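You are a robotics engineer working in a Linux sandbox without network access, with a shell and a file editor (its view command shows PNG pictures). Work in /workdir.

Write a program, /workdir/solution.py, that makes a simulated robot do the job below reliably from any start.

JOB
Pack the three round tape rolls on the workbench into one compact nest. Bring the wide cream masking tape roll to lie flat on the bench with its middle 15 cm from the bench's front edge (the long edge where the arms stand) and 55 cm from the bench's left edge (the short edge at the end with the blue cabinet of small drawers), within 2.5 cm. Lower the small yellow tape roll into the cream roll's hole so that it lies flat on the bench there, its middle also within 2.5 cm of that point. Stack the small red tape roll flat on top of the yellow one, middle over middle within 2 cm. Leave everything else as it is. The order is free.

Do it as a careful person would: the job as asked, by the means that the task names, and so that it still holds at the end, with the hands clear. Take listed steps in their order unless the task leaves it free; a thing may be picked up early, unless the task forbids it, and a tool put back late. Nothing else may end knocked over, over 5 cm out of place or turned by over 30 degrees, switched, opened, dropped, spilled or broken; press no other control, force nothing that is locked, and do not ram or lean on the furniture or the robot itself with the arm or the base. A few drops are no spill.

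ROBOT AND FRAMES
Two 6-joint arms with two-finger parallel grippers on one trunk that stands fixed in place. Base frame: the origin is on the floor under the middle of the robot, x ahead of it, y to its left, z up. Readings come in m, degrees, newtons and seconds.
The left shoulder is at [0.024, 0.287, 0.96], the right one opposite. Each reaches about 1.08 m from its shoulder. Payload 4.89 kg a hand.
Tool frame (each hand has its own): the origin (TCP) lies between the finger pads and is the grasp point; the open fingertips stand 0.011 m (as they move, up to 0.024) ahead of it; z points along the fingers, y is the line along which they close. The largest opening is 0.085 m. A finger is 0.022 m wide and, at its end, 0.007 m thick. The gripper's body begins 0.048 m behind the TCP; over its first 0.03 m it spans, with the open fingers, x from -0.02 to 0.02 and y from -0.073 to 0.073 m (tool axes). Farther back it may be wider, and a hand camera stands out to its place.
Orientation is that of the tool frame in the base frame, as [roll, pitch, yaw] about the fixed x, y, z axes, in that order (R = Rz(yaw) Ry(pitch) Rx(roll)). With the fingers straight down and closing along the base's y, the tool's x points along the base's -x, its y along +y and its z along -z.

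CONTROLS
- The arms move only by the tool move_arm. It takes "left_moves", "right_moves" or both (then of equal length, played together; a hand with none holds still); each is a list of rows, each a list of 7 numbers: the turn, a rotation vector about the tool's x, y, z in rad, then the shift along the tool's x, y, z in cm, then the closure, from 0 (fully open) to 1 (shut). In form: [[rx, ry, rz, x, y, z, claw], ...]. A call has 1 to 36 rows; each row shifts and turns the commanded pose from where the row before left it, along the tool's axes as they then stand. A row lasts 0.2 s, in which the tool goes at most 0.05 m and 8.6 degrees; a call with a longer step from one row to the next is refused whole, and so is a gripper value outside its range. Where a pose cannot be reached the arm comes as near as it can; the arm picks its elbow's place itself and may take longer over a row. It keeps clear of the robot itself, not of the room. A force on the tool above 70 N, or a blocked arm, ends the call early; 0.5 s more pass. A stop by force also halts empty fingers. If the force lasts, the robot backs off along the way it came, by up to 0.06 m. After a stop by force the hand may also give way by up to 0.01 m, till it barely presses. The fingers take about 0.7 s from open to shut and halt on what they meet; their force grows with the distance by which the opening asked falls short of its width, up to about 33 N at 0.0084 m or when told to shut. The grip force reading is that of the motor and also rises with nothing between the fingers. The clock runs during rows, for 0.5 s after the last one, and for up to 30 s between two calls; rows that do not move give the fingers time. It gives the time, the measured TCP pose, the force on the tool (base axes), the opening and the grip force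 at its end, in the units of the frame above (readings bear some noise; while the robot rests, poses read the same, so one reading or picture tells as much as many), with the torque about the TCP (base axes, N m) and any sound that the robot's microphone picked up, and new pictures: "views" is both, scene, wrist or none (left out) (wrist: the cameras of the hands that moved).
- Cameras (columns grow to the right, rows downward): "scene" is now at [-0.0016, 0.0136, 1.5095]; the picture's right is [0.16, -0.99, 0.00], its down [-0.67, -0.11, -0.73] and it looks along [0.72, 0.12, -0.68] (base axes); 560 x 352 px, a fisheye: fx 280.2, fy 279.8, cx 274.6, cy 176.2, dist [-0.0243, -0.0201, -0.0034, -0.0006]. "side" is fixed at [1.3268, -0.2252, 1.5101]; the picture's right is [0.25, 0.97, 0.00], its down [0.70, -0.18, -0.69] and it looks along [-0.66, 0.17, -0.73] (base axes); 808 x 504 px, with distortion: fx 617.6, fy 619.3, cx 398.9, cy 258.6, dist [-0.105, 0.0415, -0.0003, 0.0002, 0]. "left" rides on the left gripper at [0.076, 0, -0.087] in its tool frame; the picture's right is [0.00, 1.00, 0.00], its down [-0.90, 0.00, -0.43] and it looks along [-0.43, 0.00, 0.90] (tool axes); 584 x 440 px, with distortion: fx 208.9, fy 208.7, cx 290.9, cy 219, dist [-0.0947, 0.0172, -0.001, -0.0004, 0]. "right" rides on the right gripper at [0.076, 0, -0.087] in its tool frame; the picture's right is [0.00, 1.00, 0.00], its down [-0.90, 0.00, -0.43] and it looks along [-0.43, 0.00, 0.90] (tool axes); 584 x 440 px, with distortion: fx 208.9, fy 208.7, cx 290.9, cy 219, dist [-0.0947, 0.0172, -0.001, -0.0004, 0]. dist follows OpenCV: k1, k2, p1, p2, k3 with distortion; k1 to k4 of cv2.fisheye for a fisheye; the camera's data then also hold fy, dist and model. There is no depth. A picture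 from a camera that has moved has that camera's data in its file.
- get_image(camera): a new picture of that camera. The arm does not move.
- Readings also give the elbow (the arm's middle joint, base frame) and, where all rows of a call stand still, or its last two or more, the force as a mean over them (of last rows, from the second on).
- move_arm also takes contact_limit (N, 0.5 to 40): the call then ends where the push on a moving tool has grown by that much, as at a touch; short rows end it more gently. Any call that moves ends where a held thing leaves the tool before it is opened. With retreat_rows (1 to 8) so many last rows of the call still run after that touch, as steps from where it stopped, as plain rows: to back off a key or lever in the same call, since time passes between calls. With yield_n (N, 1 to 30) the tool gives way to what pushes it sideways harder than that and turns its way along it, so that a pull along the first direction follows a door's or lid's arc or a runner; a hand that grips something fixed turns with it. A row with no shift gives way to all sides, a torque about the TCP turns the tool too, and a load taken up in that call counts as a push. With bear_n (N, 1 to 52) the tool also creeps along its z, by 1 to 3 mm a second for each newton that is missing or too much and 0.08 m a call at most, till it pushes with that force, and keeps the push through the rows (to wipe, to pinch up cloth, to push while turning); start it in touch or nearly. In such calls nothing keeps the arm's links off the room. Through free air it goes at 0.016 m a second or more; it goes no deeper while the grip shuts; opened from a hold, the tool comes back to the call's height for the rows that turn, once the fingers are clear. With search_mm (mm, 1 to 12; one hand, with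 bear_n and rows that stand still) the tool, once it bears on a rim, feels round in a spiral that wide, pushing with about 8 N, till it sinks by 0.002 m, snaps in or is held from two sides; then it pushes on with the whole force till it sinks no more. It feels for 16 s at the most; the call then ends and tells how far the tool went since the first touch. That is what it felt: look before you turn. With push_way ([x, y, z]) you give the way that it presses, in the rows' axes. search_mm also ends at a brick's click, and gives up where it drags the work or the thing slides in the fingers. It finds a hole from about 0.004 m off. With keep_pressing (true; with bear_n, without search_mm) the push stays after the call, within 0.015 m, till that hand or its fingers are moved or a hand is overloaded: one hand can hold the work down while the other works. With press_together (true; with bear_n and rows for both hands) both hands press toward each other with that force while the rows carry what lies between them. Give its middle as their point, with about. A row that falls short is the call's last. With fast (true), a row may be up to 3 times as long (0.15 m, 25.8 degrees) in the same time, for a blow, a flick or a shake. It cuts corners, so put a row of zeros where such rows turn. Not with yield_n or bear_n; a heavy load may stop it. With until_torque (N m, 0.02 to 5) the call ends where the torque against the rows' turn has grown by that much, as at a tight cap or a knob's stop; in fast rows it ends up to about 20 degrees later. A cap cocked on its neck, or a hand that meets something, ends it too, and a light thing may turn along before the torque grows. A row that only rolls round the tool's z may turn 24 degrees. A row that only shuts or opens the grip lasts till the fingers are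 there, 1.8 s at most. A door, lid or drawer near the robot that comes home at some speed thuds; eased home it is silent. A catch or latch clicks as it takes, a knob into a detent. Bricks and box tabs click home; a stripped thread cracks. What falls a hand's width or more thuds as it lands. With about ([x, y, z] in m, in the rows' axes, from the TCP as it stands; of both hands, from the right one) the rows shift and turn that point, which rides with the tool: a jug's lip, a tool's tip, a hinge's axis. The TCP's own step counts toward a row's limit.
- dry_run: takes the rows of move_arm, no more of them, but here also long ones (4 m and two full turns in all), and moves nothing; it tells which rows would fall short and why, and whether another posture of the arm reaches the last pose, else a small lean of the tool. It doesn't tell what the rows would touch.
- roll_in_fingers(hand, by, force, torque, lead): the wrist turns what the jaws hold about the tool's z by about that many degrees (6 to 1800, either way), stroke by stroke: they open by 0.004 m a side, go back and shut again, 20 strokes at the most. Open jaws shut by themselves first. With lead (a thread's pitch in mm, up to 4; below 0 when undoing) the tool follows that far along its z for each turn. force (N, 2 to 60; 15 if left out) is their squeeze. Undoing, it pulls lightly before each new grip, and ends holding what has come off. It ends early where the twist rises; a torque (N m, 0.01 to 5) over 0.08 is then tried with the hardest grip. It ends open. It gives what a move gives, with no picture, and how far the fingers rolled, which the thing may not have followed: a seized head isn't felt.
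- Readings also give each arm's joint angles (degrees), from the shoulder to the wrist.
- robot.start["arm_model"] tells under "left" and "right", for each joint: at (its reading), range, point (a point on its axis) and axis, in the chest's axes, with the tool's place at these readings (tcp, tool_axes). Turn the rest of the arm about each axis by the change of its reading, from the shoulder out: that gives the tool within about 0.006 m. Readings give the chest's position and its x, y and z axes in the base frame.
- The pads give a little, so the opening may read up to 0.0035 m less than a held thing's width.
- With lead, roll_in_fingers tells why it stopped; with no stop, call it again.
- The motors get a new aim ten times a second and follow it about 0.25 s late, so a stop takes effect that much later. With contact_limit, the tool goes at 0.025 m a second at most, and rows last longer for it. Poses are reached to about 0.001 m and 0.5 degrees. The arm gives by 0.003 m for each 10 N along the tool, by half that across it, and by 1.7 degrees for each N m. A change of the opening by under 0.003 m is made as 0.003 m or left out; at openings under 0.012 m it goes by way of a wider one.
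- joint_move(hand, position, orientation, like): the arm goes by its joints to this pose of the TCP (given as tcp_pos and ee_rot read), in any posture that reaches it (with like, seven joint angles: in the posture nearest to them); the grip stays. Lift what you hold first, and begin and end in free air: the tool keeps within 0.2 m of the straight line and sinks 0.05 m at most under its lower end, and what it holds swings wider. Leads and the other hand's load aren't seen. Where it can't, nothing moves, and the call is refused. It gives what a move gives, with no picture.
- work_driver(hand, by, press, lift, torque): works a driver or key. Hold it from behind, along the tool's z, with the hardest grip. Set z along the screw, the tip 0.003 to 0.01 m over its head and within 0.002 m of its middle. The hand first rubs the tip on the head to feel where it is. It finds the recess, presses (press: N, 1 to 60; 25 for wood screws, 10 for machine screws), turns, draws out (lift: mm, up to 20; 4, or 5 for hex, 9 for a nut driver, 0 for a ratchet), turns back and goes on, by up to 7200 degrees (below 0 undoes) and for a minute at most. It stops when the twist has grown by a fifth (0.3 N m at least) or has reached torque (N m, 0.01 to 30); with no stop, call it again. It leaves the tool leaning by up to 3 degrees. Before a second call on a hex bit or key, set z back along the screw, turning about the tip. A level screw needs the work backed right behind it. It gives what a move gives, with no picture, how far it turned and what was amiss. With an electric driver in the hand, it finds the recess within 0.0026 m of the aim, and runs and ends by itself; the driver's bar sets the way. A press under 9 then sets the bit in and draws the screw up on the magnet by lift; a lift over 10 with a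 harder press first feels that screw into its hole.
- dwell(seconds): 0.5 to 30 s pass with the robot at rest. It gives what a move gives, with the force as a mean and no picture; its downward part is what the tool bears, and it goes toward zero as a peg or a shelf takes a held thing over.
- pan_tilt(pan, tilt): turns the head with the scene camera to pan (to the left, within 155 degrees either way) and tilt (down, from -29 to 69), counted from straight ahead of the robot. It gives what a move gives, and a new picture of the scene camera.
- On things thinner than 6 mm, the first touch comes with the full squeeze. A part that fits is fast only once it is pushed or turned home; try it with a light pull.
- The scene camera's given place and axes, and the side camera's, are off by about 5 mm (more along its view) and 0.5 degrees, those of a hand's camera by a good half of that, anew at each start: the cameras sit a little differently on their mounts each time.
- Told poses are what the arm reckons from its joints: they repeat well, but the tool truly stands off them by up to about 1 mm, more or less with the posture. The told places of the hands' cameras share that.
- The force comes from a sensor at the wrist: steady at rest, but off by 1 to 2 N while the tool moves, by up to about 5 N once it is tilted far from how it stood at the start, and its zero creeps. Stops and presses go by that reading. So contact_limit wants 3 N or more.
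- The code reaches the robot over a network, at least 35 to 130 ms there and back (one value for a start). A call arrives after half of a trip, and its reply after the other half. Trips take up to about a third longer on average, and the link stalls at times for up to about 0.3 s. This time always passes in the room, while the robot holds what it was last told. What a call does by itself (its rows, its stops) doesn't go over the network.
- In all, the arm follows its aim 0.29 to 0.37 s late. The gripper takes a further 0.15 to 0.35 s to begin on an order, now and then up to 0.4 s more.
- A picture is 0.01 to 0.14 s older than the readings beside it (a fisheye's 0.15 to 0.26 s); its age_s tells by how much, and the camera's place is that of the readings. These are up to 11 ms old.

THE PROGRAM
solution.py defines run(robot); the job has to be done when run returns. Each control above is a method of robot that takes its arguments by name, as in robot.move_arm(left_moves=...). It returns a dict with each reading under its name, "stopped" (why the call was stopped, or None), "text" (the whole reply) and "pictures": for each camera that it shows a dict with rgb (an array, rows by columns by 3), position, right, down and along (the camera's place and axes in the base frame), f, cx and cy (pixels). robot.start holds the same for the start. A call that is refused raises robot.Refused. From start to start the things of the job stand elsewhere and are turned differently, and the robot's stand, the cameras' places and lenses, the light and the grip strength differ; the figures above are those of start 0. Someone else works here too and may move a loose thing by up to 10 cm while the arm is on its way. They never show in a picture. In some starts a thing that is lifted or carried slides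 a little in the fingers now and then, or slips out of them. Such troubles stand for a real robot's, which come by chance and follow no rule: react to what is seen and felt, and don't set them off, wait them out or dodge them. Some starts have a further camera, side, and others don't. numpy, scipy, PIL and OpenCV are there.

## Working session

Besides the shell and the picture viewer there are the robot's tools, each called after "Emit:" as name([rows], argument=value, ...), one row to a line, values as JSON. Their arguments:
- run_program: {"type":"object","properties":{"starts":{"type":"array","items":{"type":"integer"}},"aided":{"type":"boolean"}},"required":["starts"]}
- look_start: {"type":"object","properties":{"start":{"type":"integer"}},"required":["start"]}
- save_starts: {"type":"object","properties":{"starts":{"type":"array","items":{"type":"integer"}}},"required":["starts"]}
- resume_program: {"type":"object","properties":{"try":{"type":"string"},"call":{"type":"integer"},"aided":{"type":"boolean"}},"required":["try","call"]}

Start 0 reads:
time: 0.0
left_tcp_pos: [0.597, 0.1381, 0.9868]
left_ee_rot: [-180.0, 0.0, -180.0]
left_contact_force: [0.0, 0.0, 0.0]
left_torque: [0.0, 0.0, 0.0]
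left_width: 0.0851
left_finger_force: 0.1
left_joint angles: [14.9, 17.0, 0.0, 93.5, 110.6, 90.0, 14.9]
left_elbow: [0.1779, 0.3809, 1.366]
right_tcp_pos: [0.6501, -0.3885, 1.0556]
right_ee_rot: [-179.9, 0.0, -180.0]
right_contact_force: [0.0, 0.0, 0.0]
right_torque: [0.0, 0.0, 0.0]
right_width: 0.0851
right_finger_force: 0.1
right_joint angles: [-10.0, 12.4, 0.0, 89.0, 101.4, 90.1, -10.0]
right_elbow: [0.151, -0.429, 1.3749]
chest position: [0.0002, -0.0, 0.9601]
chest axes: [[1.0, -0.0002, 0.0], [0.0002, 1.0, 0.0], [0.0, 0.0, 1.0]]
head pan, tilt: [9.2, 43.0]
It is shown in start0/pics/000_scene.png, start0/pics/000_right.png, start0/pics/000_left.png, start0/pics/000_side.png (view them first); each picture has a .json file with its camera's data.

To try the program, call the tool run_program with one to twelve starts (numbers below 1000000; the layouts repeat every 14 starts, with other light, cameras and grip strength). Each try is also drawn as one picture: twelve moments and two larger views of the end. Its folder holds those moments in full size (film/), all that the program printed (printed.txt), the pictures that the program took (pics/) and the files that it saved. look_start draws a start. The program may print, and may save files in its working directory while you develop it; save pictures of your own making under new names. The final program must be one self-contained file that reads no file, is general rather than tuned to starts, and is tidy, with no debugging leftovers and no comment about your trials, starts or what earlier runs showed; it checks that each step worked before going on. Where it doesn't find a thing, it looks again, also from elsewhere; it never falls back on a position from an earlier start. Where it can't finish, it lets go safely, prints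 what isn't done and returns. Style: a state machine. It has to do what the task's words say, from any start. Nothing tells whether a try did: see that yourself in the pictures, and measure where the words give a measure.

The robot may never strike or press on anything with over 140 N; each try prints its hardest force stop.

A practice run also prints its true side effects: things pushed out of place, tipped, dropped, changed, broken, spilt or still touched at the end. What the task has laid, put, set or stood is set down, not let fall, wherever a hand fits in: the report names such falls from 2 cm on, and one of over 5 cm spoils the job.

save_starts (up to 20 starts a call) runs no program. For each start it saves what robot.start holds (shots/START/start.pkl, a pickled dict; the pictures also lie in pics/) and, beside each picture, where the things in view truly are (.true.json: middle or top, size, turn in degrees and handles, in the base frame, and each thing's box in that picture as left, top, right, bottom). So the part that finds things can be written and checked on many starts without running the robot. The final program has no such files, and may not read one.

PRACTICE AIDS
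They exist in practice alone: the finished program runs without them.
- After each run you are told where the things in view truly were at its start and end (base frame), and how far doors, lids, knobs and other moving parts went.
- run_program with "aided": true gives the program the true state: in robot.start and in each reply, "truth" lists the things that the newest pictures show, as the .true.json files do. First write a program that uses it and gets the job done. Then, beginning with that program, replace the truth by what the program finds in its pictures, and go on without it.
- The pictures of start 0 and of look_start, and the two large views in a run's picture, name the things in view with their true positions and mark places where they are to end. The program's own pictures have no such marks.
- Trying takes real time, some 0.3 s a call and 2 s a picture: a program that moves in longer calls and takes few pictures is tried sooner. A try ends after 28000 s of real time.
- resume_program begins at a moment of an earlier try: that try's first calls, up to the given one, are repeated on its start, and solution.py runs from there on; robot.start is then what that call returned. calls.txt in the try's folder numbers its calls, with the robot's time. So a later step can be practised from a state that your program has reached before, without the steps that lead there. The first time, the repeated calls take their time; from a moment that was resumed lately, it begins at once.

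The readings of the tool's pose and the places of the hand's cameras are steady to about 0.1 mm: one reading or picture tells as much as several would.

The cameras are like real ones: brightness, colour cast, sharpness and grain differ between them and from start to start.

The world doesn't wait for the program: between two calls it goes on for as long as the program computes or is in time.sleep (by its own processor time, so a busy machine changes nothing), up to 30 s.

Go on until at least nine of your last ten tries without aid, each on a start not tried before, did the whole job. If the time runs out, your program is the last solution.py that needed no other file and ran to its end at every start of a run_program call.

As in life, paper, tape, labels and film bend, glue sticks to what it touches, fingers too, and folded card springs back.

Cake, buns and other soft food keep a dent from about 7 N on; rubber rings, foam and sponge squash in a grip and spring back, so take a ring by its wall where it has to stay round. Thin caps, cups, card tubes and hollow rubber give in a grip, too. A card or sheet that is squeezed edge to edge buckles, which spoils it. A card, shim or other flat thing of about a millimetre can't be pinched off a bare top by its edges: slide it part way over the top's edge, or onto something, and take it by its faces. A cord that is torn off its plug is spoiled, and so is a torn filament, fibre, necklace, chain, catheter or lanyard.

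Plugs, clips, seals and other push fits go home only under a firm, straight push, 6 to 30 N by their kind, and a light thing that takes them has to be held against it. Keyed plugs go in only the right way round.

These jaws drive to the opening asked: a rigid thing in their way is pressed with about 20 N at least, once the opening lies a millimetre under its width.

```bash
cd /workdir; ls -laR . | head -50; cat start0/pics/*.json; nproc; free -g; python3 -c "import cv2, scipy, numpy; print(cv2.__version__, scipy.__version__, numpy.__version__)"
```

```text
.:
total 16
drwxr-xr-x  4 agent agent 4096 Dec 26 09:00 .
drwxr-xr-x 22 root  root  4096 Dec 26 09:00 ..
drwxr-xr-x  2 agent agent 4096 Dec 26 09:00 pics
drwxr-xr-x  3 agent agent 4096 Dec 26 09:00 start0

./pics:
total 8
drwxr-xr-x 2 agent agent 4096 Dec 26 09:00 .
drwxr-xr-x 4 agent agent 4096 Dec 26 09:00 ..

./start0:
total 12
drwxr-xr-x 3 agent agent 4096 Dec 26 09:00 .
drwxr-xr-x 4 agent agent 4096 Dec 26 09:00 ..
drwxr-xr-x 2 agent agent 4096 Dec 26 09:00 pics

./start0/pics:
total 1552
drwxr-xr-x 2 agent agent   4096 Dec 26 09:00 .
drwxr-xr-x 3 agent agent   4096 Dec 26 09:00 ..
-rw-r--r-- 1 agent agent    275 Jan  1  1970 000_left.json
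-rw-r--r-- 1 agent agent 313561 Jan  1  1970 000_left.png
-rw-r--r-- 1 agent agent    273 Jan  1  1970 000_right.json
-rw-r--r-- 1 agent agent 345705 Jan  1  1970 000_right.png
-rw-r--r-- 1 agent agent    277 Jan  1  1970 000_scene.json
-rw-r--r-- 1 agent agent 301634 Jan  1  1970 000_scene.png
-rw-r--r-- 1 agent agent    275 Jan  1  1970 000_side.json
-rw-r--r-- 1 agent agent 595372 Jan  1  1970 000_side.png
{"position": [0.5201, 0.1378, 1.0733], "right": [0.0025, 1.0, 0.0008], "down": [0.9029, -0.0025, 0.4299], "along": [0.4299, -0.0004, -0.9029], "f": 208.9, "cx": 290.9, "cy": 219.0, "fy": 208.7, "dist": [-0.0947, 0.0172, -0.001, -0.0004, 0], "model": "radial", "age_s": 0.029}{"position": [0.573, -0.3883, 1.1424], "right": [0.0021, 1.0, -0.0007], "down": [0.9034, -0.0016, 0.429], "along": [0.429, -0.0015, -0.9034], "f": 208.9, "cx": 290.9, "cy": 219.0, "fy": 208.7, "dist": [-0.0947, 0.0172, -0.001, -0.0004, 0], "model": "radial", "age_s": 0.04}{"position": [-0.0016, 0.0136, 1.5095], "right": [0.1589, -0.9873, 0.0], "down": [-0.6733, -0.1083, -0.7314], "along": [0.7221, 0.1162, -0.682], "f": 280.2, "cx": 274.6, "cy": 176.2, "fy": 279.8, "dist": [-0.0243, -0.0201, -0.0034, -0.0006], "model": "fisheye", "age_s": 0.152}{"position": [1.3268, -0.2252, 1.5101], "right": [0.2498, 0.9683, 0.0], "down": [0.704, -0.1816, -0.6866], "along": [-0.6648, 0.1715, -0.7271], "f": 617.6, "cx": 398.9, "cy": 258.6, "fy": 619.3, "dist": [-0.105, 0.0415, -0.0003, 0.0002, 0], "model": "radial", "age_s": 0.094}2
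               total        used        free      shared  buff/cache   available
Mem:               3           0           3           0           0           3
Swap:              0           0           0
4.12.0 1.16.1 2.3.5
```

View /workdir/start0/pics/000_scene.png

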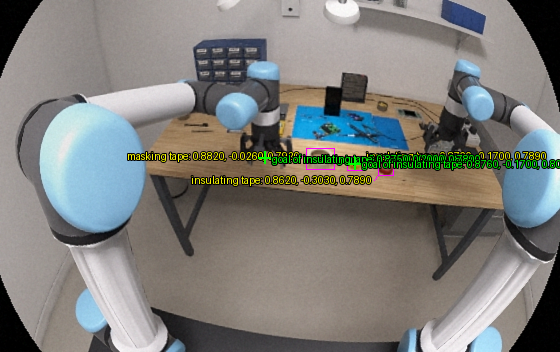

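View /workdir/start0/pics/000_right.png

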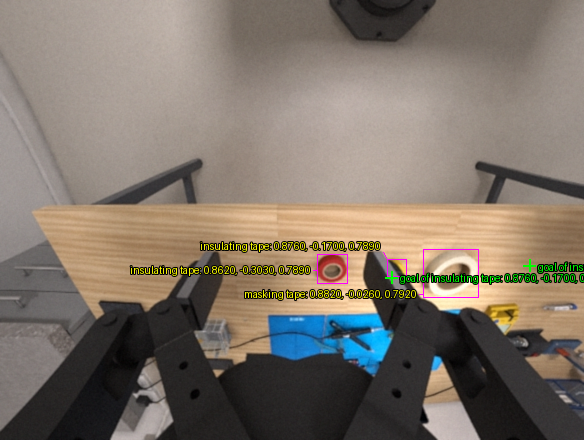

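View /workdir/start0/pics/000_left.png

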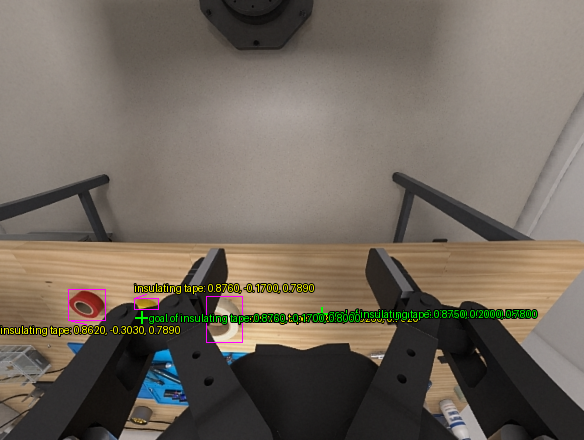

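View /workdir/start0/pics/000_side.png

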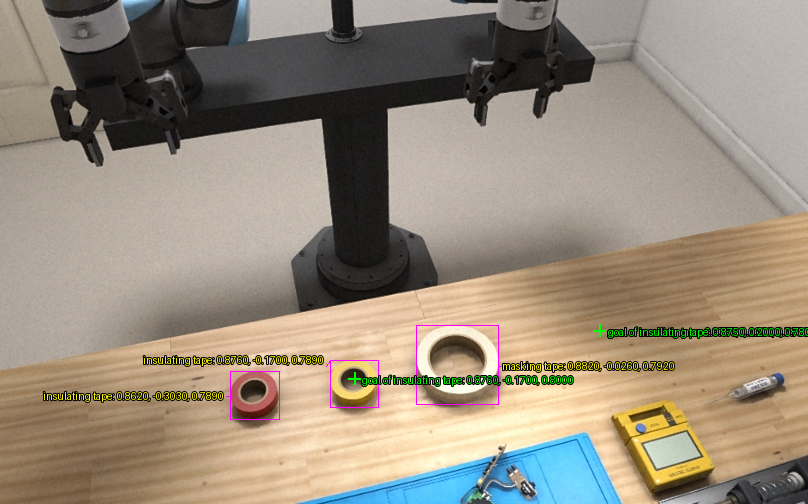

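Emit:
save_starts(starts=[0,1,2,3,4,5,6,7,8,9,10,11,12,13,14,15,16,17,18,19])

```text
shots/0: start.pkl, pics/000_scene.true.json, pics/000_right.true.json, pics/000_left.true.json, pics/000_side.true.json
shots/1: start.pkl, pics/000_scene.true.json, pics/000_right.true.json, pics/000_left.true.json, pics/000_side.true.json
shots/2: start.pkl, pics/000_scene.true.json, pics/000_right.true.json, pics/000_left.true.json, pics/000_side.true.json
shots/3: start.pkl, pics/000_scene.true.json, pics/000_right.true.json, pics/000_left.true.json, pics/000_side.true.json
shots/4: start.pkl, pics/000_scene.true.json, pics/000_right.true.json, pics/000_left.true.json, pics/000_side.true.json
shots/5: start.pkl, pics/000_scene.true.json, pics/000_right.true.json, pics/000_left.true.json, pics/000_side.true.json
shots/6: start.pkl, pics/000_scene.true.json, pics/000_right.true.json, pics/000_left.true.json, pics/000_side.true.json
shots/7: start.pkl, pics/000_scene.true.json, pics/000_right.true.json, pics/000_left.true.json, pics/000_side.true.json
shots/8: start.pkl, pics/000_scene.true.json, pics/000_right.true.json, pics/000_left.true.json, pics/000_side.true.json
shots/9: start.pkl, pics/000_scene.true.json, pics/000_right.true.json, pics/000_left.true.json, pics/000_side.true.json
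shots/10: start.pkl, pics/000_scene.true.json, pics/000_right.true.json, pics/000_left.true.json, pics/000_side.true.json
shots/11: start.pkl, pics/000_scene.true.json, pics/000_right.true.json, pics/000_left.true.json, pics/000_side.true.json
shots/12: start.pkl, pics/000_scene.true.json, pics/000_right.true.json, pics/000_left.true.json, pics/000_side.true.json
shots/13: start.pkl, pics/000_scene.true.json, pics/000_right.true.json, pics/000_left.true.json, pics/000_side.true.json
shots/14: start.pkl, pics/000_scene.true.json, pics/000_right.true.json, pics/000_left.true.json, pics/000_side.true.json
shots/15: start.pkl, pics/000_scene.true.json, pics/000_right.true.json, pics/000_left.true.json, pics/000_side.true.json
shots/16: start.pkl, pics/000_scene.true.json, pics/000_right.true.json, pics/000_left.true.json, pics/000_side.true.json
shots/17: start.pkl, pics/000_scene.true.json, pics/000_right.true.json, pics/000_left.true.json, pics/000_side.true.json
shots/18: start.pkl, pics/000_scene.true.json, pics/000_right.true.json, pics/000_left.true.json, pics/000_side.true.json
shots/19: start.pkl, pics/000_scene.true.json, pics/000_right.true.json, pics/000_left.true.json, pics/000_side.true.json
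```

```bash
cd /workdir; ls shots/0 shots/0/pics; cat shots/0/pics/000_scene.true.json; echo; cat shots/0/pics/000_side.true.json; python3 -c "
import pickle
d=pickle.load(open('shots/0/start.pkl','rb'))
for k,v in d.items():
    if k=='pictures':
        for c,p in v.items(): print(c,{a:(b if a!='rgb' else b.shape) for a,b in p.items()})
    else: print(k,repr(v))
"
```

```text
shots/0:
pics
start.pkl

shots/0/pics:
000_left.json
000_left.png
000_left.true.json
000_right.json
000_right.png
000_right.true.json
000_scene.json
000_scene.png
000_scene.true.json
000_side.json
000_side.png
000_side.true.json
{"time_s": 0.0, "things": [{"name": "masking tape", "centre": [0.882, -0.026, 0.792], "size": [0.112, 0.112, 0.025], "yaw": 61.0, "tilt": 0, "foot_top_z": [0.78, 0.805], "box": [306, 148, 334, 169]}, {"name": "workbench front strip", "top": [0.855, -0.1, 0.78], "size": [1.2, 0.24], "yaw": -90.0}, {"name": "insulating tape", "centre": [0.876, -0.17, 0.789], "size": [0.062, 0.062, 0.019], "yaw": 173.0, "tilt": 0, "foot_top_z": [0.78, 0.799], "box": [347, 156, 362, 170]}, {"name": "insulating tape", "centre": [0.862, -0.303, 0.789], "size": [0.062, 0.062, 0.019], "yaw": -136.0, "tilt": 0, "foot_top_z": [0.78, 0.799], "box": [378, 162, 393, 175]}]}
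{"time_s": 0.0, "things": [{"name": "masking tape", "centre": [0.882, -0.026, 0.792], "size": [0.112, 0.112, 0.025], "yaw": 61.0, "tilt": 0, "foot_top_z": [0.78, 0.805], "box": [416, 325, 498, 404]}, {"name": "workbench front strip", "top": [0.855, -0.1, 0.78], "size": [1.2, 0.24], "yaw": -90.0}, {"name": "insulating tape", "centre": [0.876, -0.17, 0.789], "size": [0.062, 0.062, 0.019], "yaw": 173.0, "tilt": 0, "foot_top_z": [0.78, 0.799], "box": [330, 360, 378, 407]}, {"name": "insulating tape", "centre": [0.862, -0.303, 0.789], "size": [0.062, 0.062, 0.019], "yaw": -136.0, "tilt": 0, "foot_top_z": [0.78, 0.799], "box": [230, 371, 279, 419]}]}stopped None
text 'time: 0.0\nleft_tcp_pos: [0.597, 0.1381, 0.9868]\nleft_ee_rot: [-180.0, 0.0, -180.0]\nleft_contact_force: [0.0, 0.0, 0.0]\nleft_torque: [0.0, 0.0, 0.0]\nleft_width: 0.0851\nleft_finger_force: 0.1\nleft_joint angles: [14.9, 17.0, 0.0, 93.5, 110.6, 90.0, 14.9]\nleft_elbow: [0.1779, 0.3809, 1.366]\nright_tcp_pos: [0.6501, -0.3885, 1.0556]\nright_ee_rot: [-179.9, 0.0, -180.0]\nright_contact_force: [0.0, 0.0, 0.0]\nright_torque: [0.0, 0.0, 0.0]\nright_width: 0.0851\nright_finger_force: 0.1\nright_joint angles: [-10.0, 12.4, 0.0, 89.0, 101.4, 90.1, -10.0]\nright_elbow: [0.151, -0.429, 1.3749]\nchest position: [0.0002, -0.0, 0.9601]\nchest axes: [[1.0, -0.0002, 0.0], [0.0002, 1.0, 0.0], [0.0, 0.0, 1.0]]\nhead pan, tilt: [9.2, 43.0]'
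time 0.0
left_tcp_pos [0.597, 0.1381, 0.9868]
left_ee_rot [-180.0, 0.0, -180.0]
left_contact_force [0.0, 0.0, 0.0]
left_torque [0.0, 0.0, 0.0]
left_width 0.0851
left_finger_force 0.1
left_joint angles [14.9, 17.0, 0.0, 93.5, 110.6, 90.0, 14.9]
left_elbow [0.1779, 0.3809, 1.366]
right_tcp_pos [0.6501, -0.3885, 1.0556]
right_ee_rot [-179.9, 0.0, -180.0]
right_contact_force [0.0, 0.0, 0.0]
right_torque [0.0, 0.0, 0.0]
right_width 0.0851
right_finger_force 0.1
right_joint angles [-10.0, 12.4, 0.0, 89.0, 101.4, 90.1, -10.0]
right_elbow [0.151, -0.429, 1.3749]
chest position [0.0002, -0.0, 0.9601]
chest axes [[1.0, -0.0002, 0.0], [0.0002, 1.0, 0.0], [0.0, 0.0, 1.0]]
head pan, tilt [9.2, 43.0]
scene {'position': array([-0.0016,  0.0136,  1.5095]), 'right': array([ 0.1589, -0.9873,  0.    ]), 'down': array([-0.6733, -0.1083, -0.7314]), 'along': array([ 0.7221,  0.1162, -0.682 ]), 'f': 280.2, 'cx': 274.6, 'cy': 176.2, 'fy': 279.8, 'dist': array([-0.0243, -0.0201, -0.0034, -0.0006]), 'model': 'fisheye', 'age_s': 0.152, 'rgb': (352, 560, 3)}
right {'position': array([ 0.573 , -0.3883,  1.1424]), 'right': array([ 2.1e-03,  1.0e+00, -7.0e-04]), 'down': array([ 0.9034, -0.0016,  0.429 ]), 'along': array([ 0.429 , -0.0015, -0.9034]), 'f': 208.9, 'cx': 290.9, 'cy': 219.0, 'fy': 208.7, 'dist': array([-0.0947,  0.0172, -0.001 , -0.0004,  0.    ]), 'model': 'radial', 'age_s': 0.04, 'rgb': (440, 584, 3)}
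left {'position': array([0.5201, 0.1378, 1.0733]), 'right': array([2.5e-03, 1.0e+00, 8.0e-04]), 'down': array([ 0.9029, -0.0025,  0.4299]), 'along': array([ 4.299e-01, -4.000e-04, -9.029e-01]), 'f': 208.9, 'cx': 290.9, 'cy': 219.0, 'fy': 208.7, 'dist': array([-0.0947,  0.0172, -0.001 , -0.0004,  0.    ]), 'model': 'radial', 'age_s': 0.029, 'rgb': (440, 584, 3)}
side {'position': array([ 1.3268, -0.2252,  1.5101]), 'right': array([0.2498, 0.9683, 0.    ]), 'down': array([ 0.704 , -0.1816, -0.6866]), 'along': array([-0.6648,  0.1715, -0.7271]), 'f': 617.6, 'cx': 398.9, 'cy': 258.6, 'fy': 619.3, 'dist': array([-0.105 ,  0.0415, -0.0003,  0.0002,  0.    ]), 'model': 'radial', 'age_s': 0.094, 'rgb': (504, 808, 3)}
arm_model {'left': {'at': [14.91, 17.01, 0.0, 93.53, 110.56, 89.97, 14.89], 'range': [[-170.0, 170.0], [-95.0, 112.0], [0.0, 0.0], [2.0, 164.0], [-66.0, 273.0], [-170.0, 170.0], [-175.0, 175.0]], 'point': [[0.06, 0.42, 0.0], [0.0245, 0.2866, 0.0], [0.0245, 0.2866, 0.0], [0.1783, 0.3812, 0.4064], [0.5331, 0.2868, 0.2689], [0.5004, 0.1641, 0.2689], [0.5971, 0.1383, 0.1689]], 'axis': [[0.0, 0.0, -1.0], [0.2573, 0.9663, 0.0], [0.0, 0.0, 0.0], [0.2573, 0.9663, 0.0], [-0.2573, -0.9663, 0.0], [0.9663, -0.2573, 0.0003], [-0.0002, 0.0006, 1.0]], 'slides': [False, False, False, False, False, False, False], 'tcp': [0.5971, 0.1382, 0.0269], 'tool_axes': [[-1.0, 0.0004, -0.0002], [0.0004, 1.0, -0.0006], [0.0002, -0.0006, -1.0]]}, 'right': {'at': [-9.98, 12.42, 0.0, 88.96, 101.37, 90.12, -9.98], 'range': [[-170.0, 170.0], [-95.0, 112.0], [0.0, 0.0], [2.0, 164.0], [-66.0, 273.0], [-170.0, 170.0], [-175.0, 175.0]], 'point': [[0.06, -0.42, 0.0], [0.0839, -0.2841, 0.0], [0.0839, -0.2841, 0.0], [0.1512, -0.4289, 0.4151], [0.5297, -0.4955, 0.3377], [0.5517, -0.3704, 0.3377], [0.6502, -0.388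, 0.2377]], 'axis': [[0.0, 0.0, 1.0], [0.1732, 0.9849, 0.0], [0.0, 0.0, 0.0], [0.1732, 0.9849, 0.0], [-0.1732, -0.9849, 0.0], [-0.9849, 0.1732, 0.0001], [-0.0005, -0.002, -1.0]], 'slides': [False, False, False, False, False, False, False], 'tcp': [0.6501, -0.3882, 0.0957], 'tool_axes': [[-1.0, 0.0, 0.0005], [0.0, 1.0, -0.002], [-0.0005, -0.002, -1.0]]}}
```

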